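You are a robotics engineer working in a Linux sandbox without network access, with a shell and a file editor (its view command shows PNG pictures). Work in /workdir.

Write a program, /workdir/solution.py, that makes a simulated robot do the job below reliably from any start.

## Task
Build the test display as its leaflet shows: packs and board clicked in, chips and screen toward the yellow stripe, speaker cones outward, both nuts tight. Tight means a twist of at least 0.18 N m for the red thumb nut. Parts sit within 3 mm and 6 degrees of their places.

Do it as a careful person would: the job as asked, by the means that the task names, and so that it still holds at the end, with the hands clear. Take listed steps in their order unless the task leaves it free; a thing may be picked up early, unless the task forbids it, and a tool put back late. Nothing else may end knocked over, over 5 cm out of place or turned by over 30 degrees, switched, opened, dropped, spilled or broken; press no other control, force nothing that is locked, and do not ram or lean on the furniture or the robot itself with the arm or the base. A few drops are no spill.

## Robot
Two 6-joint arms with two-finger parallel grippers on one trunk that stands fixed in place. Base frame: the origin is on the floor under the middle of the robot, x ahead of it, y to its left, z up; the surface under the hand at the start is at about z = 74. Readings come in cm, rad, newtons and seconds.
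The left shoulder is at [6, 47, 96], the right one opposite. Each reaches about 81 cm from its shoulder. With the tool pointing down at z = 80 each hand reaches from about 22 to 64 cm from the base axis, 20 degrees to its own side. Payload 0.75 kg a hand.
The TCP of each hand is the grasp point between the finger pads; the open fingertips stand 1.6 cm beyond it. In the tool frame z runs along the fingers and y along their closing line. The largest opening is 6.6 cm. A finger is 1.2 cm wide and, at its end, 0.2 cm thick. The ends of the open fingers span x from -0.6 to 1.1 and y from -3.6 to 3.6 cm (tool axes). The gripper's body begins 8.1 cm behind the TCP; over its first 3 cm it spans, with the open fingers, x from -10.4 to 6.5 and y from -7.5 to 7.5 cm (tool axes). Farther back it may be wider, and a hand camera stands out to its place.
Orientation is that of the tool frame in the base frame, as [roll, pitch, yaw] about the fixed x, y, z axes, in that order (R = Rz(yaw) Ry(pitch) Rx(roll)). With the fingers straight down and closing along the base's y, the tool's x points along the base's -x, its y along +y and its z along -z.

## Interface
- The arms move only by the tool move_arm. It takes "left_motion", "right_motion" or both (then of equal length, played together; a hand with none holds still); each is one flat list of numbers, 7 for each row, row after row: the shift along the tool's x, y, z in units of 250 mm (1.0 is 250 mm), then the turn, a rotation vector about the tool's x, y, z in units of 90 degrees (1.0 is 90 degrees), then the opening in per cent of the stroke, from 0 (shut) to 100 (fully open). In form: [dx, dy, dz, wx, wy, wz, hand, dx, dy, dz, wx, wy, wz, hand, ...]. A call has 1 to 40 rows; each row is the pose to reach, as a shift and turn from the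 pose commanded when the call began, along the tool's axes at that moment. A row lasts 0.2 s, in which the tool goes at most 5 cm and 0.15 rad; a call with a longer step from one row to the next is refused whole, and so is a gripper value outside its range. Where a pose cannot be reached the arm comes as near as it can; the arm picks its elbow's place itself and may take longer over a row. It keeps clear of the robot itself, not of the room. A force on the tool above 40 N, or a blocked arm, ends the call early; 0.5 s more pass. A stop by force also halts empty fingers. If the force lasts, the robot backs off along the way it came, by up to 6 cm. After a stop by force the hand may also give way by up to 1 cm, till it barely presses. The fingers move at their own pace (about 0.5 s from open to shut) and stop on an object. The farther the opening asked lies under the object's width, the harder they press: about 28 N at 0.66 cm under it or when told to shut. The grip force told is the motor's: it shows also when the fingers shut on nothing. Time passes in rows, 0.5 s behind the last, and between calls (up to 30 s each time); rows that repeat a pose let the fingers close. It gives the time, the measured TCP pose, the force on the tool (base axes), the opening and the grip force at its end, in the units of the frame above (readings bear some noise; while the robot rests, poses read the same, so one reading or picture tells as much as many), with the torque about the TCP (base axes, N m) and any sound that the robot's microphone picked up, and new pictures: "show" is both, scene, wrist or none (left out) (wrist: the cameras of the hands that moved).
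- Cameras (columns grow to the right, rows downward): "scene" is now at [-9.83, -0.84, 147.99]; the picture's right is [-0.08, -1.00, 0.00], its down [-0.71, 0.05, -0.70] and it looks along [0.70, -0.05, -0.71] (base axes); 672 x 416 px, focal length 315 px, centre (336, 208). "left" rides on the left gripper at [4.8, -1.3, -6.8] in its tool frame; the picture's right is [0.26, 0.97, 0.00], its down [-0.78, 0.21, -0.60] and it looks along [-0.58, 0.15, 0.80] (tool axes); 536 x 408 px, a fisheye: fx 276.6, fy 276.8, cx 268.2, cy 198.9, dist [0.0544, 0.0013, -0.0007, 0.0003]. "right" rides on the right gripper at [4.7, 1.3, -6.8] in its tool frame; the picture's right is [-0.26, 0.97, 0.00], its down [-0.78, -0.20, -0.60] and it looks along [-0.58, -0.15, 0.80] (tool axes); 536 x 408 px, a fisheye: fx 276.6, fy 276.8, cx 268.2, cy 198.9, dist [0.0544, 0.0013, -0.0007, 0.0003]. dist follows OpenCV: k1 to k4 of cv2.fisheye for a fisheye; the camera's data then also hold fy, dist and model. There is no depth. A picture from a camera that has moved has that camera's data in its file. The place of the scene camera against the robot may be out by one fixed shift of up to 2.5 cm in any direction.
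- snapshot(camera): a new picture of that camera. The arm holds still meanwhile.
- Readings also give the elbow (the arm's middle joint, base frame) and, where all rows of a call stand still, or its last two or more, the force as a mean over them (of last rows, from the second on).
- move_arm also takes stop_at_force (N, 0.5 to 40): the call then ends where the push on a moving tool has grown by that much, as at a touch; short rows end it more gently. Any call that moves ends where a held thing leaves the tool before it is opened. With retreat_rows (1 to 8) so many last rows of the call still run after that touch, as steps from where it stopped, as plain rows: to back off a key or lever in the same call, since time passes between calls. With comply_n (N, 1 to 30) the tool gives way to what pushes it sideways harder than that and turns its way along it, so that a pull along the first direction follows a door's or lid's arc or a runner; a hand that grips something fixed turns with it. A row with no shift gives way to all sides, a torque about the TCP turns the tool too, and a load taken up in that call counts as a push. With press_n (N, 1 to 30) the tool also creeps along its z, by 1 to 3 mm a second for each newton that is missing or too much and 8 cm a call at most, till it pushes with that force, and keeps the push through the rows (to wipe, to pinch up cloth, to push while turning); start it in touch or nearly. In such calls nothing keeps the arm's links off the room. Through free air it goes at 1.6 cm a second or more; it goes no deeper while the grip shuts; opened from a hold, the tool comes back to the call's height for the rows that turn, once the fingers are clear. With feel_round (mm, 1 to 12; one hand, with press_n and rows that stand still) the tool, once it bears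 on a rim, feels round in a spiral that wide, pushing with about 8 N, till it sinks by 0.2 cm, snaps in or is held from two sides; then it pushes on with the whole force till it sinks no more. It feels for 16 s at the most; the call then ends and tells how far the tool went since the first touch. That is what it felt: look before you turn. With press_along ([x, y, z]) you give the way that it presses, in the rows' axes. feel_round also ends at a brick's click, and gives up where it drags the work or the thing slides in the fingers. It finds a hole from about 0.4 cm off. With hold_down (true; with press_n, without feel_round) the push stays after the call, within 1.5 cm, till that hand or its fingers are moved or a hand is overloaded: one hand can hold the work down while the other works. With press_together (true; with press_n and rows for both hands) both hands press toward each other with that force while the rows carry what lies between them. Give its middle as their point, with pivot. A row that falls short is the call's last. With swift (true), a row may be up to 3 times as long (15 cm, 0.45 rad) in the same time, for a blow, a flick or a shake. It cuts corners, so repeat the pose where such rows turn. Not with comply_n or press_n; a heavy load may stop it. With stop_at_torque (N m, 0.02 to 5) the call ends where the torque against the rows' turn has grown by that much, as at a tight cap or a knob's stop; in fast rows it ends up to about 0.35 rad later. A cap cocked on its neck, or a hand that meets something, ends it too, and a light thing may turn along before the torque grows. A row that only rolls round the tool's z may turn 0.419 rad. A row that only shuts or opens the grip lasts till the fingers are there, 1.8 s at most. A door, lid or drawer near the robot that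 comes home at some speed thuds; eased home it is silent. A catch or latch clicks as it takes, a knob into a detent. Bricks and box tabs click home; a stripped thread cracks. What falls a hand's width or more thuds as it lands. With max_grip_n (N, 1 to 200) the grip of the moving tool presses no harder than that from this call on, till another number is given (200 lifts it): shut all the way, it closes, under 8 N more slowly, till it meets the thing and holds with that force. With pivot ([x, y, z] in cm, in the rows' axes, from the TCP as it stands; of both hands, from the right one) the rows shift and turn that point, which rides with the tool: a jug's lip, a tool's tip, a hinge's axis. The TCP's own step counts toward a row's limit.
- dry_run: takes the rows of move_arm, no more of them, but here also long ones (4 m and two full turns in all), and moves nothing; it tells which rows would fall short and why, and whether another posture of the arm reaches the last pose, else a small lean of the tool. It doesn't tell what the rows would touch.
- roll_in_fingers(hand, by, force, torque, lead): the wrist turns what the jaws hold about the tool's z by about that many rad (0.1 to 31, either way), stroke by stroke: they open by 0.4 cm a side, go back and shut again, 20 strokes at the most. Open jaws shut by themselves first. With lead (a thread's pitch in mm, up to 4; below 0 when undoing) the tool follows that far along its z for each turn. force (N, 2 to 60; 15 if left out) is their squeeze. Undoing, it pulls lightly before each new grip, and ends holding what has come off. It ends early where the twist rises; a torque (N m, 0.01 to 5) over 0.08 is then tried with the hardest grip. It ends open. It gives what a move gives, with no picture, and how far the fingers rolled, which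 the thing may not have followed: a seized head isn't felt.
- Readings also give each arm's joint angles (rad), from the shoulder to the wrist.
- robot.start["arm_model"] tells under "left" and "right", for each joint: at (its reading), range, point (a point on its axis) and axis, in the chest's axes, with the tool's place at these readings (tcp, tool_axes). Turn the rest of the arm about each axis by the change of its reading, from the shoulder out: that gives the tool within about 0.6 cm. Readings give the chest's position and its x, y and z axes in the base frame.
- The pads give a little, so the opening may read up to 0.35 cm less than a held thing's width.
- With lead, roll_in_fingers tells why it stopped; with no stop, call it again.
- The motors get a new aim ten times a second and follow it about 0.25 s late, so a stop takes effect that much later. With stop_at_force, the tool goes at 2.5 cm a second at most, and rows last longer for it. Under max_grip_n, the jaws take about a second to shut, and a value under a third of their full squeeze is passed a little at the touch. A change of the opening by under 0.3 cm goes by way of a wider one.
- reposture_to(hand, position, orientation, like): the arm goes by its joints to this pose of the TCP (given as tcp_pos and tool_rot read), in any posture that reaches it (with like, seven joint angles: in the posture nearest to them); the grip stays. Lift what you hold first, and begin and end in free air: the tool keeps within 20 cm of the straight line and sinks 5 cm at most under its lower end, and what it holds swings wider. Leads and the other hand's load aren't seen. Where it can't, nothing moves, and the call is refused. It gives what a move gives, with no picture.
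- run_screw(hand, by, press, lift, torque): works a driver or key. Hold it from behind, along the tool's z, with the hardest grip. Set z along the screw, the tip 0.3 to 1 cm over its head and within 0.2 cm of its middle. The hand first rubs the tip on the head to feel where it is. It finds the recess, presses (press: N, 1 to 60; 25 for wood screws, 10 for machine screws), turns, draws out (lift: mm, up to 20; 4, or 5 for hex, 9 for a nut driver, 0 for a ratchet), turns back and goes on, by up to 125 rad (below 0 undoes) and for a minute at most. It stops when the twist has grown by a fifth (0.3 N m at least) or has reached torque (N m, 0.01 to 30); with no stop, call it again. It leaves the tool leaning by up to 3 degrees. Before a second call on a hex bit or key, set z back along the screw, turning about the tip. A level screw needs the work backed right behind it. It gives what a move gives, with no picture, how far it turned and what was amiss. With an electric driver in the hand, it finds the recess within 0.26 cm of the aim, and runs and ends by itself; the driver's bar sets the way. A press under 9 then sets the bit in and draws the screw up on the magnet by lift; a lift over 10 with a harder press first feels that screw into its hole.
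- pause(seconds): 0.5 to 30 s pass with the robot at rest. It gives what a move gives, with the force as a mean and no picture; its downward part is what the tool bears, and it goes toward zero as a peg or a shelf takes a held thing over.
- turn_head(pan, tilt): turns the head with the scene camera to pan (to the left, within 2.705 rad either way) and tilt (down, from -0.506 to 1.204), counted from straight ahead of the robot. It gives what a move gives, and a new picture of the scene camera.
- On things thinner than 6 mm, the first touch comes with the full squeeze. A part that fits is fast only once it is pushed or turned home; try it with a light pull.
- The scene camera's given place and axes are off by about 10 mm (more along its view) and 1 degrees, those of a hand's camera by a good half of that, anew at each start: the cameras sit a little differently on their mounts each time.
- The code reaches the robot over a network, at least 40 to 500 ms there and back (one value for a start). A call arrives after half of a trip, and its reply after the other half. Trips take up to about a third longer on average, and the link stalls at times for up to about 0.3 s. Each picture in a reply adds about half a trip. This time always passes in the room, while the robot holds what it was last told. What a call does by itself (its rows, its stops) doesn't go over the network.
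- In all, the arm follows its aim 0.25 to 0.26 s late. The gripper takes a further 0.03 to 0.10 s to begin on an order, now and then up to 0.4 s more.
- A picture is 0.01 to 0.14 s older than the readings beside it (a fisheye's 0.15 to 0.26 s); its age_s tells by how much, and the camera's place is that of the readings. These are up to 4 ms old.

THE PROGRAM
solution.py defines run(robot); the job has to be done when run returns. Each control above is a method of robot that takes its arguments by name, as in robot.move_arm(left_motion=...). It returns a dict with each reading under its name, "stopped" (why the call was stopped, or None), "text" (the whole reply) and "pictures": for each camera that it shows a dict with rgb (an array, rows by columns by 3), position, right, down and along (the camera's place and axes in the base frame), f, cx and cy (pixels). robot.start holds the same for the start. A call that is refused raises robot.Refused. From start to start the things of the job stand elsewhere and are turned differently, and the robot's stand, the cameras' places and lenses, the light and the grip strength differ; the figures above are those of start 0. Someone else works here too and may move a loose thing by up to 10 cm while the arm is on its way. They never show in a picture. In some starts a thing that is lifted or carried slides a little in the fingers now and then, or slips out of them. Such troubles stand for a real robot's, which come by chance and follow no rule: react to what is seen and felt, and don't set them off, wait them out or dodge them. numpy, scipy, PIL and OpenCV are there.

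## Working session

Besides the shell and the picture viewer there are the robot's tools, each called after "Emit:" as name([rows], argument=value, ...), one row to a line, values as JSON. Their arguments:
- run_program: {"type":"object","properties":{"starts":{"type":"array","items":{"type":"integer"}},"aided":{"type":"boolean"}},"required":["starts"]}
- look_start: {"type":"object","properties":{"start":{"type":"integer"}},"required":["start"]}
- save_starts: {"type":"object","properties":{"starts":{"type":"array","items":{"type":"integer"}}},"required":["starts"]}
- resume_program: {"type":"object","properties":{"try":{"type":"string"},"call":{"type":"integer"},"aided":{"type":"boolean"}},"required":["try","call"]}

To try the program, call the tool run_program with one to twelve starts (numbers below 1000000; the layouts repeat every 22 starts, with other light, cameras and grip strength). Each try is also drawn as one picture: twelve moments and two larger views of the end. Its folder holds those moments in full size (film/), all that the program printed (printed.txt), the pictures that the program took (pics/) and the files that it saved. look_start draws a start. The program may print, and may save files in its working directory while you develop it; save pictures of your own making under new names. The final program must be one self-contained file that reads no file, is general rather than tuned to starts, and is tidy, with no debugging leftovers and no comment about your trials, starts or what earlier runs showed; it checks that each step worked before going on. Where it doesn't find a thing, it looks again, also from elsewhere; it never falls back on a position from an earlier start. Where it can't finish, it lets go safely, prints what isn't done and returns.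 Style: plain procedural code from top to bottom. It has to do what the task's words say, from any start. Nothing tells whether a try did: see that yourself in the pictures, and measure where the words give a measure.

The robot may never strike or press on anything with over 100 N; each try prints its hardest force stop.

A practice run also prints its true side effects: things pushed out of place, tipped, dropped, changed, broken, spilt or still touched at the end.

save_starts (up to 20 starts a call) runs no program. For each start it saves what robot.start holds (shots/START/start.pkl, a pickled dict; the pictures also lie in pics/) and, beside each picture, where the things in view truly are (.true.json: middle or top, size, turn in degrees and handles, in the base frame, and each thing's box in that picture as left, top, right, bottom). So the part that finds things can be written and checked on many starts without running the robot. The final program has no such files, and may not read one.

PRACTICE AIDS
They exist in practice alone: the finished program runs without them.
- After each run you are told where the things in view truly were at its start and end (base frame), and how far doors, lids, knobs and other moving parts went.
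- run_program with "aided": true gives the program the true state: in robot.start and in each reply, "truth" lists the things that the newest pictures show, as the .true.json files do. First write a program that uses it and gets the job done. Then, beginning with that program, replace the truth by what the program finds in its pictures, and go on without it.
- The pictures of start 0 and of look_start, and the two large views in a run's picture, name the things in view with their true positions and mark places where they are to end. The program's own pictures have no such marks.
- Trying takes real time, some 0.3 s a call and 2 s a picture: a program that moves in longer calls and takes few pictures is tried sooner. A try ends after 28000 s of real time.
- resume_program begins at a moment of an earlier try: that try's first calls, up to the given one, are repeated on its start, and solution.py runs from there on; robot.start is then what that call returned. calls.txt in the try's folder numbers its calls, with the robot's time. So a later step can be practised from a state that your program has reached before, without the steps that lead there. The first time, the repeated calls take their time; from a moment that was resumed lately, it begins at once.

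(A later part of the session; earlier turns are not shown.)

```bash
cd /workdir; cat src/f_room.py src/g_motion.py src/h_plan.py
```

```text
# ----------------------------------------------------------------------------------------------
# Room: how near the hand and what it holds come to the things on the table
# ----------------------------------------------------------------------------------------------
def box_distance(points, form):
    over = np.maximum(form.bulk[:, None, :, 0] - points, points - form.bulk[:, None, :, 1])
    return float((np.linalg.norm(np.maximum(over, 0), axis=2) + np.minimum(over.max(2), 0)).min(initial=9.0))


def within(points, form, margin):
    return points[((points > form.low - margin) & (points < form.high + margin)).all(1)]


def distance_between(a, b, far=3.0):
    """The least distance between two things, up to far; below 0 where they overlap."""
    least = far
    if norm(apply(a.T, a.shape.middle) - apply(b.T, b.shape.middle)) > a.shape.radius + b.shape.radius + far:
        return least
    for one, other in ((a, b), (b, a)):
        points = within(apply(inv(other.T) @ one.T, one.shape.outline), other.shape, far)
        if len(points) and other.name == "hand":
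            least = min(least, *((points @ s.planes[:, :3].T + s.planes[:, 3]).max(1).min() for s in other.shape.solids))
        elif len(points):
            least = min(least, box_distance(points, other.shape))
    return least


def hand_thing(arm, T, width):
    return thing("hand", hand_shape(arm.name, round(min(width, 6.6) + 0.05, 1)), T)


def room_for(job, item, skip=(), far=3.0, arm=None):
    """How far a hand or a part stays from the table, the robot, the leaflets behind the work, the things and arm's other hand."""
    points = apply(item.T, item.shape.outline)
    height = points[:, 2] - TABLE_TOP
    least = min(far, height.min(), (job.back + 0.35 * height - points[:, 0]).min())
    offset = sum(a.errors[6:9] for a in job.arms.values()) / 2
    least = min(least, box_distance(within(points - offset, ROBOT, far + 1.4), ROBOT) - 1.4)
    for other in job.things:
        if not any(other is s for s in skip) and not any(other is a.held for a in job.arms.values()):
            least = min(least, distance_between(item, other, far))
    if arm:
        other = other_arm(job, arm)
        least = min(least, distance_between(item, hand_thing(other, tool_of(other), other.width), far))
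    return least


def strain(arm, T):
    """How awkward a tool pose, or each of a stack, is for the arm; infinite where it is out of reach."""
    q = inverse(arm.name, pose(-arm.errors[6:9]) @ T) - arm.errors[:6]
    bend, roll, pitch, spin = q[..., 2] - ELBOW_BEND, q[..., 3], q[..., 4], q[..., 5]
    beyond = (bend < 0.3) | (pitch < 0.4) | (np.abs(roll) > 1.45) | ((q < JOINT_LOW + 0.12) | (q > JOINT_HIGH - 0.12)).any(-1)
    cost = (np.maximum(0.85 - bend, 0) / 0.3) ** 2 + (np.maximum(0.8 - pitch, 0) / 0.4) ** 2 + (spin / 3) ** 2 * 0.5
    return np.where(beyond, np.inf, cost)


# ----------------------------------------------------------------------------------------------
# Motion. Each joint trails its command by a sag and by a play that depends on its last direction
# ----------------------------------------------------------------------------------------------
STIFFNESS = np.array([68.0, 240.0, 230.0, 23.0, 50.0, 10.0])  # N m per rad


def order(job, name, **arguments):
    """Calls the robot and takes over its readings."""
    reply = getattr(job.robot, name)(**arguments)
    job.heard += "".join(line for line in reply["text"].splitlines() if line.startswith("heard"))
    for arm in job.arms.values():
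        if arm.name + "_tcp_pos" in reply:
            note_posture(job, arm, inverse(arm.name, read_pose(reply, arm.name)))
            arm.width = reply[arm.name + "_gripper_width"]
    return reply


def trailing(q, play):
    """How far each joint rests beyond its command."""
    load = 6.35 * np.sin(q[1] + ELBOW_BEND) + 3.85 * np.sin(q[1] + q[2])
    sag = np.array([0, 2.5 * load, 7, 0, 0, 0])
    slack = np.array([0.3 * load, 4.8 + 1.12 * load, 5, 1.8, 1, 2.2])
    return (sag - slack * play) * 1e-3


def follow(job, arm, joints, loads=None, hold=0, **options):
    """Runs through the joint positions, one row each or more; gives the last reply. A stop raises a RuntimeError.

    With loads (joint torques, one for each position) the tool is meant to bear on something."""
    def command(q):
        return forward(arm.name, q - trailing(q, play))[0]

    play, last = arm.play, arm.aim - arm.load / STIFFNESS
    path = [(command(arm.aim), play, arm.aim, arm.load)]
    for q, load in zip(joints, np.zeros((len(joints), 6)) if loads is None else loads):
        play, last = np.clip(play + (q - last) / 0.0012, -1, 1), q
        start, goal = path[-1][0], command(q + load / STIFFNESS)
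        step = gap(start, goal)
        count = int(max(norm(step[:3]) / 4.5, norm(step[3:]) / 0.14)) + 1
        path += [(blend(start, goal, (k + 1) / count), play, q + load / STIFFNESS, load) for k in range(count)]
    path += path[-1:] * hold
    for first in range(0, len(path) - 1, 40):
        origin, rows = inv(path[first][0]), []
        for T, arm.play, arm.aim, arm.load in path[first + 1:first + 41]:
            rows += [*(origin @ T)[:3, 3] / 25, *rotvec(origin @ T) / (np.pi / 2), arm.opening]
        reply = order(job, "move_arm", **{arm.name + "_motion": [float(v) for v in rows]}, **options)
        if reply["stopped"]:
            arm.play, arm.load = np.zeros(6), np.zeros(6)
            arm.aim = arm.q + trailing(arm.q, arm.play)
            raise RuntimeError(f"the {arm.name} arm was stopped: {reply['stopped']}")
    if loads is None:
        arm.aim = arm.aim + (arm.q - arm.aim) * np.clip(0.55 + norm(path[-1][2] - path[0][2]) * 2, 0, 1)
    return reply


def line(arm, start, goals, step=1.5):
    """Joint positions along straight lines through the goals."""
    joints = []
    for goal in goals:
        way = gap(start, goal)
        count = int(max(norm(way[:3]) / step, norm(way[3:]) / 0.08)) + 1
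        joints += [joints_for(arm, blend(start, goal, (k + 1) / count)) for k in range(count)]
        start = goal
    return joints


def glide(job, arm, *goals, step=1.5, hold=0):
    return follow(job, arm, line(arm, tool_of(arm), goals, step), hold=hold)


def levers(arm, q, point):
    """How a point that rides with the tool moves with each joint."""
    _, points, axes = forward(arm.name, q + arm.errors[:6])
    return np.vstack([np.cross(axes, point - arm.errors[6:9] - points).T, axes.T])


def load_for(arm, q, point, force):
    return levers(arm, q, point)[:3].T @ force / 100


def fine_step(arm, q, point, move, twist=0.0):
    """A small shift of a point and turn about the vertical, by the joints that have the least play."""
    ways, joints = ([0, 1, 2, 5], [0, 1, 4, 5]) if move[2] else ([0, 1, 5], [0, 4, 5])
    step = np.zeros(6)
    step[joints] = np.linalg.solve(levers(arm, q, point)[np.ix_(ways, joints)], np.r_[move, 0, 0, twist][ways])
    return step


def settle(job, arm, goal, point=PAD, tolerance=0.1, height=0.2, tries=4):
    """Corrects the tool's place till a point of it is near its goal, sideways and in height."""
    for attempt in range(tries + 1):
        T = tool_of(arm)
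        off, twist = apply(goal, point) - apply(T, point), gap(T, goal)[3:]
        size = max(norm(off[:2]) / tolerance, abs(off[2]) / height, norm(twist[:2]) / (1.0 * DEG), abs(twist[2]) / (0.5 * DEG))
        trace("settle", attempt, off * 10, twist / DEG)
        if size < 1 + 0.15 * attempt or attempt == tries:
            return size < 3
        wanted = fine_step(arm, arm.q, apply(T, point), off * [1, 1, abs(off[2]) > 0.7 * height], twist[2])
        if norm(off[:2]) > 0.4 or norm(twist[:2]) > 0.9 * DEG:
            wanted = joints_for(arm, goal) - arm.q
        follow(job, arm, [arm.aim + wanted * 0.45, arm.aim + wanted * 0.9], hold=1)


def climb(arm, q, height):
    """Joint positions that raise the tool straight up, or by the shoulder alone where the arm gets too long."""
    path, steps = [q], int(np.ceil(height / 2.5))
    for _ in range(steps):
        higher = joints_for(arm, shift(z=height / steps) @ tool_at(arm, path[-1]))
        path.append(higher if higher[2] - ELBOW_BEND > 0.3 and higher[4] > 0.3 else path[-1] - np.eye(6)[1] * height / steps / 60)
    return path


def travel_path(job, arm, q):
    """A path by the joints, begun and ended as high up as it takes to clear the things."""
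    def room(joints):
        T = tool_at(arm, joints)
        bodies = [hand_thing(arm, T, width)] + ([thing("part", arm.held.shape, T @ arm.grip)] if arm.held else [])
        return min(room_for(job, body, far=2.0, arm=arm) for body in bodies)

    width, best = max(arm.width, arm.opening * 0.066), (-np.inf, None)
    needed = min(room(arm.q), room(q), 1.8) - 0.05
    for level, least in ((0, 0), (85, 1), (89, 2), (93, 3), (97, 5), (101, 8), (106, 12)):
        up, down = (climb(arm, end, max(level - tool_at(arm, end)[2, 3], least)) for end in (arm.q, q))
        span = gap(tool_at(arm, up[-1]), tool_at(arm, down[-1]))
        share = np.linspace(0, 1, int(max(norm(span[:3]) / 3.2, np.abs(down[-1] - up[-1]).max() / 0.11)) + 4)
        across_top = [up[-1] + (down[-1] - up[-1]) * s for s in share - np.sin(2 * np.pi * share) / (2 * np.pi) * 0.6]
        spare = min(map(room, across_top))
        best = max(best, (spare, up[1:] + across_top + down[-2::-1]), key=lambda b: b[0])
        if spare >= (1.75 if least else needed) and (least or needed > 1.2 or norm(span[:3]) < 3):
            break
    return best[1]


def travel(job, arm, goal, opening=None):
    if opening is not None:
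        arm.opening = opening
    return follow(job, arm, travel_path(job, arm, joints_for(arm, goal)), hold=1)


def set_fingers(job, arm, width, rows=3, **options):
    arm.opening = float(np.clip(width / 0.066, 0, 100))
    return order(job, "move_arm", **{arm.name + "_motion": [0, 0, 0, 0, 0, 0, arm.opening] * rows}, **options)


# ----------------------------------------------------------------------------------------------
# Planning: which hand takes a part how, so that it can also put it in
# ----------------------------------------------------------------------------------------------
# ways: (turn of the tool about the part in degrees, width gripped); depth: of the fingertips under the top;
# asides: how far from the middle it may be held; turns: how many seatings look the same; draw: lift out of
# its holder; drop: way down into its seat; wiggle: degrees. For those that go in corner first, each along x
# and y: foot: half size; lean: degrees; inset: of the low corner as it dips in; pull: newtons that draw it
# into the seat's corner
def kind_of(ways, depth, asides, turns, draw, drop, wiggle, foot=None, lean=(0, 0), inset=(0, 0), pull=(0, 0)):
    return Record(ways=ways, depth=depth, asides=asides, turns=turns, draw=draw, drop=drop, wiggle=wiggle,
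                  foot=foot and np.array(foot), lean=np.array(lean), inset=np.array(inset), pull=np.array(pull))


def across(width):
    return [(90, width), (270, width)]


KINDS = {
    "pack": kind_of(across(2.0) + [(0, 3.8), (180, 3.8)], 2.8, [0], 2, 2.0, 0.5, 1.5, (1.0, 1.9), (9, 5), (0.22, 0.25), (1.2, 1.2)),
    "board": kind_of(across(0.12), 1.3, [0], 1, 2.2, 0.68, 1.5, (0.06, 2.95), (6, 4), (0.18, 0.25), (1.6, 0.8)),
    "post": kind_of([(a, 2.0) for a in range(0, 360, 90)], 2.8, [0], 4, 3.2, 10.4, 3.0),
    "speaker": kind_of(across(0.5), 1.6, [0, 0.9, -0.9], 1, 2.2, 8.0, 1.5, (0.26, 2.45), (9, 4), (0.18, 0.15), (1.3, 1.0)),
    "wall": kind_of(across(0.5), 1.5, [0, 2, -2], 2, 2.2, 8.0, 0.8, (0.26, 6.23), (9, 2), (0.18, 0.15), (1.3, 1.0)),
    "screen": kind_of(across(0.5), 1.6, [0, 2, -2], 1, 2.2, 8.0, 0.8, (0.26, 6.25), (9, 2), (0.18, 0.15), (1.3, 1.0)),
    "lid": kind_of(across(1.3), 1.4, [0, 1.2, -1.2, 2.4, -2.4], 2, 2.0, 1.9, 0.5),
    "nut": kind_of([(a, 2.6) for a in range(0, 360, 20)], 1.1, [0], 1, 2.0, 1.5, 0.0),
}
# in the leaflet's order: name, kind, place on the base, turn in degrees
SEATS = ([(f"{side} pack", "pack", (1.1, y, 1.2), 0) for side, y in (("left", 2.6), ("right", -2.6))]
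         + [("driver board", "board", (-1.4, 0, 1.7), 0)]
         + [(f"{'back' if x > 0 else 'front'} {'left' if y > 0 else 'right'} post", "post", (x, y, 1.2), 0) for x, y in RODS]
         + [("right speaker", "speaker", (0, -6.8, 1.7), 90), ("left speaker", "speaker", (0, 6.8, 1.7), -90),
            ("back wall", "wall", (3, 0, 1.7), 0), ("screen", "screen", (-3, 0, 1.7), 0), ("lid", "lid", (0, 0, 9.7), 0),
            ("front left nut", "nut", (-3, 6.8, 10.1), 0), ("back right nut", "nut", (3, -6.8, 10.1), 0)])
TILTS = np.array([0, 7, -7, 14, -14, 21, -21, 28, -28, 35, -35, 42, -42, 50, -50, 58, -58, 75, -75, 90, -90])
TIPPED_GRIPS = {"pack": [(0, 0, 1.0), (0, 0, 1.6), (0, 0, -1.4), (0, 0, -3.2)], "nut": [(0, 0, 0.3)]}
TRAY_SPOTS = [(x, y, STOCK_LEVEL) for x, y in ((-8.7, -3.5), (-8.7, 0), (-8.7, 3.5), (1.4, -3.5), (1.4, 0), (1.4, 3.5))]
HOP = 4.0  # the cost of setting a part down and taking it anew


def tool_pose(point, yaw, tilt):
    """The tool with its pads at the point, pointing down but for a tilt about its closing line."""
    return pose(point, rot(EZ * yaw) @ rot(EY * -tilt) @ DOWN) @ pose(-PAD)


def corner_pose(kind, corner, depth, inward, leaning, twist=0.0):
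    """A part's pose in its seat's frame, leaning on a low corner that lies so deep under the seat's rim."""
    foot, (about_y, about_x) = np.r_[kind.foot * corner, 0], kind.lean * corner * leaning
    place = foot + np.r_[-kind.inset * corner * inward, kind.drop - depth]
    return pose(place, rot(np.array([-about_x, about_y, twist]) * DEG)) @ pose(-foot)


def hover_pose(kind, corner):
    return shift(z=kind.drop + 0.5) if kind.foot is None else corner_pose(kind, corner, -0.5, 1, 1)


def corner_for(job, arm, stop):
    """The seat's corner that lies toward the arm's shoulder, or toward the only post that guides the part."""
    T = job.base.T @ stop.place
    corner = np.where((SHOULDER[arm.name] - T[:3, 3]) @ T[:3, :2] > 0, 1.0, -1.0)
    return np.array([corner[0], stop.guide or corner[1]])


def grips_of(part):
    """The ways to hold a part: the tool's pose in the part's frame, and as it is before the jaws turn the part square."""
    kind, tipped, grips = KINDS[part.name], lean(part.T) > 12 * DEG, []
    twists = (0, 8, -8, 16, -16, 24, -24) if part.name == "lid" else (0,)
    shifts = [(0, aside, 0) for aside in kind.asides] + TIPPED_GRIPS.get(part.name, []) * int(tipped)
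    for (yaw, width), tilt, off, twist in itertools.product(kind.ways, TILTS, shifts, twists):
        point = np.array([0, 0, part.shape.high[2] - kind.depth + 0.55]) + off
        if abs(tilt) <= 50 or tipped:
            grips.append(Record(T=tool_pose(point, yaw * DEG, tilt * DEG), width=width, tilt=tilt, odd=off[2] != 0,
                                loose=tool_pose(point, (yaw + twist) * DEG, tilt * DEG),
                                cost=0.3 * (width > 3) + norm(off) / 1.5 + (twist / 10) ** 2))
    return grips


def stop_at(job, T, rise, seat=False, cost=0.0, short=0.0, guide=0):
    """A place for a part: rise is its way up from there, short how far above it the hand lets go."""
    return Record(place=inv(job.base.T) @ T, rise=rise, seat=seat, cost=cost, short=short, guide=guide)


def seats_at(job, name, point, yaw, guide=0):
    kind = KINDS[name]
    shorts = (0, 0.6, 1.2) if kind.drop > 5 and kind.foot is not None else (0,)
    turns = np.arange(kind.turns) * 2 * np.pi / kind.turns
    return [stop_at(job, job.base.T @ pose(point, rot(EZ * (yaw * DEG + a))), kind.drop + 1, True, short * 3 + 3 * abs(guide), short, guide)
            for a in turns for short in shorts]


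def stations_for(job, part, label=None):
    """Where a part can wait for another grip: a speaker in the posts' free slots, what stands well on the table or the tray."""
    stops = []
    if part.name == "speaker":
        for other, name, point, yaw in SEATS:
            if name == "speaker" and other not in job.seated:
                stops += seats_at(job, name, point, yaw + 180) + seats_at(job, name, point, yaw) * (other != label)
        stops += [stop for side in (1, -1) for stop in seats_at(job, "speaker", (-3, side * 3.8, 1.7), 0, side)]
    if part.name in ("pack", "post", "nut"):
        tips = [0, -np.sign(part.T[2, 0]) * 90] if part.name == "pack" and lean(part.T) > 55 * DEG else [0]
        spots = [*job.spots, *apply(job.tray.T, TRAY_SPOTS)]
        for spot, yaw, tip in itertools.product(spots, range(0, 360, 20), tips):
            R = rot(EZ * yaw * DEG) @ rot(EY * tip * DEG)
            height = -((part.shape.outline - part.shape.middle) @ R[2]).min()
            stops.append(stop_at(job, pose(spot + EZ * height, R) @ pose(-part.shape.middle), 2.0))
    return stops


def effort(job, arm, part, stop, grips, first):
    """How awkward each grip is for the arm at a stop."""
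    T, tools = job.base.T @ stop.place, np.array([grip.loose if first else grip.T for grip in grips])
    poses = [shift(z=stop.short) @ T, shift(z=stop.rise) @ T]
    if stop.seat:
        poses.append(shift(z=1.5) @ T @ hover_pose(KINDS[part.name], corner_for(job, arm, stop)))
    slope = np.arccos(np.clip(-(T @ tools)[:, 2, 2], -1, 1)) / DEG
    askew = (np.abs((T @ tools)[:, 2, 1]) > 0.6) | (np.array([grip.odd for grip in grips]) & stop.seat)
    ease = (2.5 if part.name == "nut" else 25) if stop.seat else 40
    return np.max([strain(arm, P @ tools) for P in poses], 0) + np.where(askew, np.inf, (slope / ease) ** 2)


def cheapest_route(table, tolls, goals):
    """The best chain of (from, grip, to) from stop 0 to one of the last stops, in three moves at the most."""
    spent, chains, best = np.r_[0, np.full(len(table) - 1, np.inf)], [[]] * len(table), (np.inf, None)
    for hop in range(3):
        taking = spent[:, None] + table
        putting = taking.min(0) + tolls + table
        grips, sources = putting.argmin(1), taking.argmin(0)
        spent, chains = putting.min(1) + HOP, [chains[sources[g]] + [(sources[g], g, k)] for k, g in enumerate(grips)]
        last = len(table) - goals + spent[-goals:].argmin()
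        best = min(best, (spent[last], chains[last]), key=lambda b: b[0])
        spent[0] = spent[-goals:] = np.inf
    return best


def crowding(job, part, stop, arm, tool, width):
    """The cost of the tightest spot for the opened hand at a stop; what the part rests on only has to be cleared."""
    T = shift(z=stop.short) @ job.base.T @ stop.place
    hand = hand_thing(arm, T @ tool, width + (0.4 if stop.seat else 0.7))
    over = apply(hand.T, hand.shape.outline)[:, 2].min() - apply(T, part.shape.outline)[:, 2].min()
    hand.T = shift(z=np.clip(0.7 - over, 0, 0.4)) @ hand.T
    room = min(room_for(job, hand, [part], 0.7), over + 0.3 * (over > 0.1))
    return np.inf if room < 0.08 else ((0.7 - room) / 0.25) ** 2


def is_free(job, part, stop):
    return stop.seat or room_for(job, thing(part.name, part.shape, shift(z=1.3) @ job.base.T @ stop.place), [part], 1.5) > 1.2


def refuge(job, move):
    """Where the held part can be left in its present grip: on the easiest station, or else where it came from."""
    stops = [stop for stop in stations_for(job, move.part) if not stop.seat and is_free(job, move.part, stop)]
    costs = np.array([effort(job, move.arm, move.part, stop, [move.grip], False)[0] for stop in stops])
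    fitting = (stops[k] for k in np.argsort(costs)
               if costs[k] + crowding(job, move.part, stops[k], move.arm, move.grip.T, move.grip.width) < np.inf)
    return next(fitting, move.start)


def plan(job, part, stations, goals):
    """The first move of the easiest way to bring a part to one of the goals, or None."""
    kind, grips = KINDS[part.name], grips_of(part)
    start = stop_at(job, part.T, kind.drop + 2.5 if part.home is job.base else kind.draw)
    stops, options = [start, *stations, *goals], list(itertools.product(job.arms.values(), grips))
    table = np.array([np.concatenate([effort(job, arm, part, stop, grips, stop is start) for arm in job.arms.values()])
                      + (stop.cost if stop is start or is_free(job, part, stop) else np.inf) for stop in stops])
    tolls, checked, best = np.array([grip.cost for _, grip in options]), set(), (np.inf, None)
    for patience in itertools.count(0.0, 0.05):
        hope, route = cheapest_route(table, tolls, len(goals))
        if best[0] <= hope + patience:
            break
        for k, g in {(k, g) for source, g, target in route for k in (source, target)} - checked:
            arm, grip = options[g]
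            table[k, g] += crowding(job, part, stops[k], arm, grip.T if k else grip.loose, grip.width)
            checked.add((k, g))
        best = min(best, (sum(table[a, g] + tolls[g] + table[b, g] + HOP for a, g, b in route), route), key=lambda b: b[0])
    cost, route = best
    if route is None:
        return None
    trace("plan", part.name, cost, [(options[g][0].name, int(options[g][1].tilt), options[g][1].width, round(options[g][1].cost, 1), stops[k].short) for _, g, k in route])
    arm, grip = options[route[0][1]]
    return Record(part=part, arm=arm, grip=grip, start=start, goal=stops[route[0][2]], last=len(route) == 1, cost=cost)


def next_move(job, label, name, point, yaw):
    """The next move toward filling a seat; where no part can be gripped, one that clears a neighbour out of the way."""
    def best_move():
        moves = [plan(job, part, stations_for(job, part, label), seats_at(job, name, point, yaw)) for part in parts]
        return min(filter(None, moves), key=lambda move: move.cost, default=None)

    things = job.things
    loose = [t for t in things if t.name in KINDS and not among(t, job.seated.values())]
    parts = [t for t in loose if t.name == name]
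    move = best_move()
    for other in [t for t in loose if t.name in ("nut", "post") and any(0 < norm(middle(t) - middle(p)) < 12 for p in parts)]:
        if move:
            break
        job.things = [t for t in things if t is not other]
        helps = best_move()
        job.things = things
        if helps:
            stations = stations_for(job, other)
            for stop in stations:
                stop.cost = -norm(stop.place[:2, 3] - helps.goal.place[:2, 3]) / 2
            move = plan(job, other, [], stations)
            move = move and Record(**{**vars(move), "last": False})
    return move
```

```bash
cd /workdir; cat src/i_look.py src/j_find.py
```

```text
# ----------------------------------------------------------------------------------------------
# Looking with the hands' cameras
# ----------------------------------------------------------------------------------------------
BACKDROP = shape([box((-50, 50), (-50, 50), (30, 31), GREY, False), box((-31, -30), (-50, 50), (-50, 50), GREY, False)])


def place_view(job, view, T=None):
    """Puts a hand camera's view, and the hands that show in it, where the tool is, or at the tool pose T."""
    arm, other = view.arm, other_arm(job, view.arm)
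    T, width = (tool_of(arm), round(arm.width, 2)) if T is None else (T, 6.6)
    view.T, view.hands = T @ mount_of(arm), [thing("fingers", form, T) for form in finger_shapes(width)]
    view.hands.append(hand_thing(other, tool_of(other), other.width))


def take_view(job, arm):
    view = make_view(order(job, "snapshot", camera=arm.name)["pictures"][arm.name])
    view.arm = arm
    place_view(job, view)
    return view


def in_the_way(job, view, wanted):
    return [t for t in job.things if not among(t, wanted)] + view.hands + [view.table]


def fit_in(job, view, wanted, ways, pivot, riders=(), search=4):
    result = fit(view, wanted, in_the_way(job, view, wanted), ways, pivot, riders, search)
    show(job, view, wanted, result)
    return result


def learn_mount(job, view):
    """Refines the camera's mount from the outline of the empty fingers."""
    response, ways = doubt_in_view(job, view.arm, view.arm)
    tips, behind = view.hands[0], thing("backdrop", BACKDROP, tool_of(view.arm))
    result = fit(view, [tips], [behind], ways, tips.T[:3, 3], search=6)
    trace("mount", view.arm.name, result.score, result.count, ways @ result.values * [10, 10, 10, 57, 57, 57])
    if result.score > 0.55:
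        learn(job, response, ways, result, 60)
    place_view(job, view)


def measure(job, view, item, least=0.42):
    """Learns from where the base, or the part being worked on, shows in a view; tells whether it was seen."""
    response, ways = doubt_in_view(job, view.arm, item)
    wanted, riders = group_of(job, item), []
    if item is job.base:
        wanted = [t for t in wanted if t.name != "post" and t is not job.part]
        riders = [t for t in job.things if not among(t, wanted) and not holder_of(job, t)] + [view.table]
    starts = [t.T for t in wanted + riders]
    result = fit_in(job, view, wanted, ways, item.T[:3, 3], riders, 6 if norm(ways[:3]) > 0.4 else 3)
    for t, T in zip(wanted + riders, starts):
        t.T = T
    seen = result.score > least and result.count > (100 if item is job.base else 15)
    trace("measure", item.name, view.arm.name, result.score, int(result.count), ways @ result.values * [10, 10, 10, 57, 57, 57], "" if seen else "UNSEEN")
    if seen:
        learn(job, response, ways, result, 120 if item is job.base else 25)
        place_view(job, view)
    return seen


def viewpoint(arm, target, distance, swing, dip):
    """The tool's pose with the camera looking at the target, from the shoulder's side but for the swing."""
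    azimuth = np.arctan2(*(target - SHOULDER[arm.name])[1::-1]) + swing * DEG * SIDE[arm.name]
    along = rot(EZ * azimuth) @ rot(EY * dip * DEG) @ EX
    right = rot(EZ * azimuth) @ EY
    return pose(target - along * distance, np.column_stack([right, np.cross(along, right), along])) @ inv(mount_of(arm))


def is_open(job, arm, T, avoid):
    hand = hand_thing(arm, T, 6.6)
    return strain(arm, T) < 3 and room_for(job, hand, arm=arm) >= 2.5 and all(distance_between(hand, t, 4.0) >= 4.0 for t in avoid)


def look_from(job, arm, target, distance, swing, dip):
    """Brings the camera to the free viewpoint that comes nearest to the wish; tells whether there was one."""
    wishes = itertools.product((0, 3, 6, 10, 15), (0, 15, -15, 30, -30), (0, 8, -8, 16, -16, 25))
    for further, aside, steeper in sorted(wishes, key=lambda w: (w[0] / 5) ** 2 + (w[1] / 20) ** 2 + (w[2] / 10) ** 2):
        T = viewpoint(arm, np.asarray(target, float), distance + further, swing + aside, min(dip + steeper, 88))
        if is_open(job, arm, T, ()):
            travel(job, arm, T, 100)
            return True
    return False


def look_at(job, arm, item, target, dips, avoid=(), rank=0):
    """Brings the camera to where it sees the most of a thing (with rank: to another such place); tells whether it could."""
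    view, rated = Record(**vars(arm.lens), arm=arm), []
    for swing, dip in itertools.product(range(-45, 46, 15), dips):
        poses = (viewpoint(arm, target, distance, swing, dip) for distance in (21, 24, 28, 34, 42, 50))
        T = next((T for T in poses if is_open(job, arm, T, avoid)), None)
        if T is not None:
            place_view(job, view, T)
            seen = edge_marks(view, [item], in_the_way(job, view, [item])).weight.sum()
            rated.append((seen / (1 + 0.1 * strain(arm, T) + (swing / 100) ** 2), T))
    rated.sort(key=lambda r: -r[0])
    if rated:
        travel(job, arm, rated[min(3 * rank, len(rated) - 1)][1], 100)
    return bool(rated)


def park(job, arm):
    s = SIDE[arm.name]
    T = tool_pose((24, -s * 36, 103), s * 25 * DEG, 10 * DEG)
    if norm(gap(tool_of(arm), T)[:3]) > 4:
        travel(job, arm, T, None if arm.held else 100)


def nearest_arm(job, point):
    return min(job.arms.values(), key=lambda arm: norm(point - SHOULDER[arm.name]))


def calibrate(job, arm):
    """Learns the arm's errors from views of the base; tells whether enough of them were good."""
    good = 0
    for distance, swing, dip in ((32, -25, 50), (27, 25, 65), (27, 0, 35), (25, -45, 65), (28, 40, 45), (30, -10, 60), (36, 10, 50)):
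        if good < 4 and look_from(job, arm, apply(job.base.T, (0, 0, 5)), distance, swing, dip):
            view = take_view(job, arm)
            if good < 2:
                learn_mount(job, view)
            before = job.base.T[:3, 3]
            good += measure(job, view, job.base)
            shift_all(job, job.base.T[:3, 3] - before)
    return good >= 3


def shift_all(job, step):
    """Corrects the scene camera's place, and with it all that was seen from there but the base."""
    job.scene_shift = job.scene_shift + step
    for item in job.things:
        if not among(item, group_of(job, job.base)):
            item.T = pose(step) @ item.T


# ----------------------------------------------------------------------------------------------
# Finding things
# ----------------------------------------------------------------------------------------------
TINTS = {"pack": BLUE, "nut": RED}
DECK_SHADOW = 24.0  # up to here the robot's deck may hide the table from the scene camera


def overview(job, attempt):
    """A picture of the scene camera with the arms out of the way."""
    for arm in job.arms.values():
        park(job, arm)
    pan, tilt = ((0.0, 0.85), (0.25, 0.75), (-0.25, 0.95))[attempt % 3]
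    view = make_view(order(job, "turn_head", pan=pan, tilt=tilt)["pictures"]["scene"])
    view.T = pose(job.scene_shift) @ view.T
    return view


def search_table(job, view, group, known):
    """Puts a flat thing, with what stands in it, where it fits the scene picture best; gives the fit's score."""
    level, rated, best = group[0].T[2, 3], [], (0.0, group[0].T)
    for y in (-30, 0, 30):
        grid = np.array(list(itertools.product(np.arange(-22, 22.1), np.arange(-15, 15), [0])))
        centre = np.array([43, y, level])
        grid = grid[[all(box_distance(apply(inv(t.T), [centre + p]) * [1, 1, 0], t.shape) > 3 for t in known) for p in grid]]
        for yaw in np.arange(0, 360, 9) * DEG if len(grid) else ():
            carry_along(group, pose(centre, rot(EZ * yaw)))
            scores = sweep(view, group, [view.table], grid, 2.0)
            rated.append((scores.max(), pose(centre + grid[scores.argmax()], rot(EZ * yaw))))
    for _, T in sorted(rated, key=lambda r: -r[0])[:8]:
        carry_along(group, T)
        score = fit(view, group, known + [view.table], freedom([0.7, 0.7, 0], [0, 0, 4]), T[:3, 3]).score
        best = max(best, (score, group[0].T), key=lambda r: r[0])
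    carry_along(group, best[1])
    trace("scene", group[0].name, best[0], best[1][:2, 3], heading(best[1]) / DEG)
    return best[0]


def tint_map(view, colour):
    """From -1 to 1 for each pixel: how surely it is of the packs' blue or the nuts' red, glare or not."""
    r, g, b = np.moveaxis(view.light, 2, 0)
    if colour == BLUE:
        return np.clip((np.minimum(b - 2.1 * g + 1.1 * r, b - r) / (b + 0.02) - 0.21) / 0.08, -1, 1)
    return np.clip((np.minimum(r - 3 * g + 2 * b, r - b) / (r + 0.03) - 0.3) / 0.2, -1, 1)


def evidence(job, view, colour):
    """For each pixel: what speaks for the colour, for a dark and for a pale face, and how far known things are."""
    height, width = view.rgb.shape[:2]
    pixels = np.stack(np.meshgrid(np.arange(0.5, width, 2), np.arange(0.5, height, 2)), -1).reshape(-1, 2)
    depth, _, known, _ = cast(view.T[:3, 3], rays_of(view, pixels), in_the_way(job, view, []))
    depth, taken = (cv2.resize(np.float32(a).reshape(height // 2, -1), (width, height), interpolation=cv2.INTER_NEAREST)
                    for a in (depth * in_picture(view, pixels, 1), (known == colour).all(1)))
    tint = tint_map(view, colour)
    bright = view.light.max(2)
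    pale = np.clip(bright / np.percentile(view.light, 85) / 0.3, 0, 2) - 1
    hole = 1 - bright / (cv2.morphologyEx(bright, cv2.MORPH_CLOSE, np.ones((9, 9))) + 0.01)
    other = np.maximum(tint_map(view, RED if colour == BLUE else BLUE), 0)
    faces = [np.minimum(tint, 1 - cv2.dilate(taken, np.ones((5, 5)))),
             np.minimum(-tint, -pale) if colour == BLUE else 8 * hole * (tint > 0), np.minimum(-tint, pale * 0.5)]
    return Record(view=view, faces=np.float32(faces * (1 - other)).reshape(3, -1), depth=depth.ravel())


@functools.cache
def skin_of(kind):
    """Points spread over a part, about its middle: their normals, areas and faces (coloured, dark or pale)."""
    form, pieces = SHAPES[kind], []
    spacing = form.radius / 9
    for way in np.vstack([np.eye(3), -np.eye(3)]):
        spans = [np.linspace(-h, h, 2 * int(2 * h / spacing) + 3)[1::2] * (w == 0) for h, w in zip(form.high - form.middle, way)]
        rays = unit(np.unique(list(itertools.product(*spans)), axis=0) - way * 900)
        distance, owner, colour, normal = cast(form.middle + way * 900, rays, [thing(kind, form, np.eye(4))])
        keep = (owner == 0) & (normal @ way > np.abs(normal).max(1) - 1e-3)
        area = (form.high - form.low)[way == 0].prod() / len(rays)
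        face = np.where((colour == TINTS[kind]).all(1), 0, np.where(colour.max(1) < 100, 1, 2))
        pieces.append([a[keep] for a in (way * 900 + rays * distance[:, None], normal * area / np.maximum(normal @ way, 0.5)[:, None], face)])
    return [np.concatenate(p) for p in zip(*pieces)]


def look_up(clue, points):
    """The pixel of each point, and whether it is in plain view."""
    height, width = clue.view.rgb.shape[:2]
    pixels = np.rint(project(clue.view, points)).astype(int)
    index = np.clip(pixels[..., 1], 0, height - 1) * width + np.clip(pixels[..., 0], 0, width - 1)
    return index, np.linalg.norm(points - clue.view.T[:3, 3], axis=-1) < clue.depth[index] + 0.4


def likeness(clues, kind, places, turns):
    """For each pose of a part's middle: the area that shows as it should less the area that doesn't, and both together."""
    local, normals, faces = skin_of(kind)
    points, normals = places[:, None] + local @ turns.transpose(0, 2, 1), normals @ turns.transpose(0, 2, 1)
    score = whole = 0
    for clue in clues:
        index, free = look_up(clue, points)
        area = np.maximum((normals * unit(clue.view.T[:3, 3] - points)).sum(2), 0) * free
        score, whole = score + (area * clue.faces[faces, index]).sum(1), whole + area.sum(1)
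    low = points[..., 2].min(1) - TABLE_TOP
    return score - whole * (np.maximum(-low, 0) + np.maximum(low - 1.3, 0)) * 0.3, whole


def resting_turns(kind):
    tips = [EY * tip for tip in range(0, 91, 15)] + [EX * 90] * (kind == "pack")
    return np.array([rot(EZ * yaw * DEG) @ rot(tip * DEG) for tip in tips for yaw in range(0, 360, 15)])


def search_loose(job, views, kind, around, reach):
    """The part of this kind that best explains the patches of its colour in all the views, or None."""
    clues, dice = [evidence(job, view, TINTS[kind]) for view in views], np.random.default_rng(0)
    steps = np.arange(-reach, reach, 0.5)
    spots = np.array(list(itertools.product(steps + around[0], steps + around[1], TABLE_TOP + np.arange(0.8, 4.5, 0.6))))
    votes = np.array([clue.faces[0, index] * free for clue in clues for index, free in [look_up(clue, spots)]])
    spots = spots[(votes.sum(0) > 1.5) & (votes.min(0) > -0.5) & (spots[:, 0] < job.back + 2)]
    if not len(spots):
        return None
    turns = dice.choice(resting_turns(kind), 4000)
    places = dice.choice(spots, 4000) * [1, 1, 0] + dice.normal(size=(4000, 3)) * 0.3
    places[:, 2] += TABLE_TOP + 0.5 - (skin_of(kind)[0] @ turns[:, 2].T).min(0)
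    scores = np.concatenate([likeness(clues, kind, p, R)[0] for p, R in zip(np.split(places, 10), np.split(turns, 10))])
    for keep, size in [(60, 1.0)] * 3 + [(25, 0.6)] * 4 + [(10, 0.35)] * 4 + [(3, 0.15)] * 4:
        best, rows = np.argsort(-scores)[:keep], np.arange(keep)
        jitter = dice.normal(size=(400 // keep, keep, 6)) * dice.random((400 // keep, keep, 1)) * size * np.repeat([0.5, 0.25], 3)
        jitter[0] = 0
        places = (places[best] + jitter[..., :3]).reshape(-1, 3)
        turns = Rotation.from_rotvec(jitter[..., 3:].reshape(-1, 3)).as_matrix() @ np.tile(turns[best], (400 // keep, 1, 1))
        scores, whole = likeness(clues, kind, places, turns)
        best = scores.reshape(-1, keep).argmax(0) * keep + rows
        places, turns, scores, whole = places[best], turns[best], scores[best], whole[best]
    best = scores.argmax()
    part = thing(kind, SHAPES[kind], pose(places[best], turns[best]) @ pose(-SHAPES[kind].middle))
    trace("loose", kind, scores[best] / whole[best], whole[best], places[best], lean(part.T) / DEG, heading(part.T) / DEG)
    return stand_up(part) if scores[best] > 0.3 * whole[best] and whole[best] > 1.5 * part.shape.radius ** 2 else None


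def stand_up(part):
    """A part that seems to stand nearly upright stands upright, most likely on the table or the tray."""
    if lean(part.T) < (20 if part.name == "nut" else 10) * DEG:
        part.T = pose(middle(part), rot(EZ * heading(part.T))) @ pose(-part.shape.middle)
        level = min((TABLE_TOP, TABLE_TOP + STOCK_LEVEL), key=lambda z: abs(z - part.T[2, 3]))
        if abs(level - part.T[2, 3]) < 0.3:
            part.T[2, 3] = level
    return part


def find_loose(job, kinds, around):
    """Looks for the packs and nuts that are missing, near a place and then farther off; tells whether all are found."""
    def missing(kind):
        return sum(t.name == kind for t in job.things) < 2

    for offset in ((0, 0), (-7, 0), (0, 12), (0, -12), (-8, 24), (-8, -24), (10, 0)):
        target, views = np.r_[around[:2] + offset, TABLE_TOP + 1], []
        arm = nearest_arm(job, target)
        park(job, other_arm(job, arm))
        for distance, swing, dip in ((31, -45, 55), (29, -10, 40), (29, 0, 72), (31, 35, 50)):
            if look_from(job, arm, target, distance, swing, dip):
                views.append(take_view(job, arm))
        for kind in kinds:
            while missing(kind) and len(views) > 1 and (part := search_loose(job, views, kind, target, 18)):
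                job.things.append(part)
        if not any(missing(kind) for kind in kinds):
            return True
    return False


def inspect(job, item, slide, twist):
    """Measures a flat thing with what stands in it, or an upright part, from near by; tells whether it was seen."""
    arm = nearest_arm(job, middle(item))
    park(job, other_arm(job, arm))
    if item is job.base:
        jostle_base(job, slide, twist)
    else:
        attend(job, item, freedom([slide, slide, 0.05], [0.2, 0.2, twist]))
    return any(look_from(job, arm, middle(item), 31, swing, dip) and measure(job, take_view(job, arm), item, 0.35)
               for swing, dip in ((0, 55), (-35, 45), (30, 65)))


def bare_spots(job, view):
    """The places in front of the base where the picture shows nothing but table."""
    def colours(points):
        return np.log(pixel_values(view.light, project(view, points)) + 0.01)

    near = colours(apply(job.base.T, [(-6.5, y, 0) for y in range(-7, 8)]))
    ring = np.array([(r * np.cos(a), r * np.sin(a), 0) for r in (1.2, 2.6) for a in np.arange(8) * np.pi / 4])
    spots = [np.r_[job.base.T[:2, 3] + (x, y), TABLE_TOP] for x, ys in ((-10.6, range(-12, 13, 4)), (-8.8, (-4, 0, 4))) for y in ys]
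    rings = [spot + ring for spot in spots]
    changes = [colours(points[points[:, 0] > min(DECK_SHADOW, points[:, 0].max() - 0.1)]) - np.median(near, 0) for points in rings]
    return [spot for spot, change in zip(spots, changes) if np.abs(change).max() < 0.9 and np.ptp(change, axis=1).max() < 0.35]


def survey(job):
    """Finds the kit and learns the errors of both arms; tells whether that worked."""
    for attempt in range(3):
        view, job.things, scores = overview(job, attempt), [], []
        for name, level in (("base", 0), ("rack", 0), ("tray", 0), ("lid", LID_LEVEL)):
            carrier = thing(name, SHAPES[name], shift(z=TABLE_TOP + level))
            group = [carrier] + [thing(part, SHAPES[part], carrier.T @ shift(x, y, STOCK_LEVEL), carrier) for part, x, y in STOCK.get(name, [])]
            scores.append(search_table(job, view, group, job.things))
            job.things += group
        job.base, rack, job.tray, lid = (t for t in job.things if t.home is None)
        job.back, seeming = job.base.T[0, 3] + 22, job.base.T
        jostle_base(job, 1.5, 2.0)
        if min(scores) > 0.3 and all(park(job, other_arm(job, arm)) or calibrate(job, arm) for arm in job.arms.values()):
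            view.T = job.base.T @ inv(seeming) @ view.T
            job.back, job.spots = job.base.T[0, 3] + 22, bare_spots(job, view)
            trace("SPOTS", len(job.spots))
            if all(inspect(job, item, 0.9, 3.0) for item in (job.tray, lid, rack)):
                return find_loose(job, ("pack", "nut"), middle(job.tray)) or any(t.name == "pack" for t in job.things)
    return False


def find_again(job, item):
    """Looks for a thing that is not where it was thought to be; tells whether it is found."""
    trace("FIND AGAIN", item.name)
    if item.name in TINTS:
        job.things, job.part = [t for t in job.things if t is not item], None
        return find_loose(job, [item.name], middle(item))
    if inspect(job, item, 0.8, 6.0):
        return True
    group = group_of(job, item.home or item)
    for attempt in range(3):
        view = overview(job, attempt)
        others = [t for t in job.things if not among(t, group) and t.name not in TINTS and not holder_of(job, t)]
        if search_table(job, view, group, others) > 0.3 and inspect(job, group[0], 0.9, 3.0):
            return True
    return False
```

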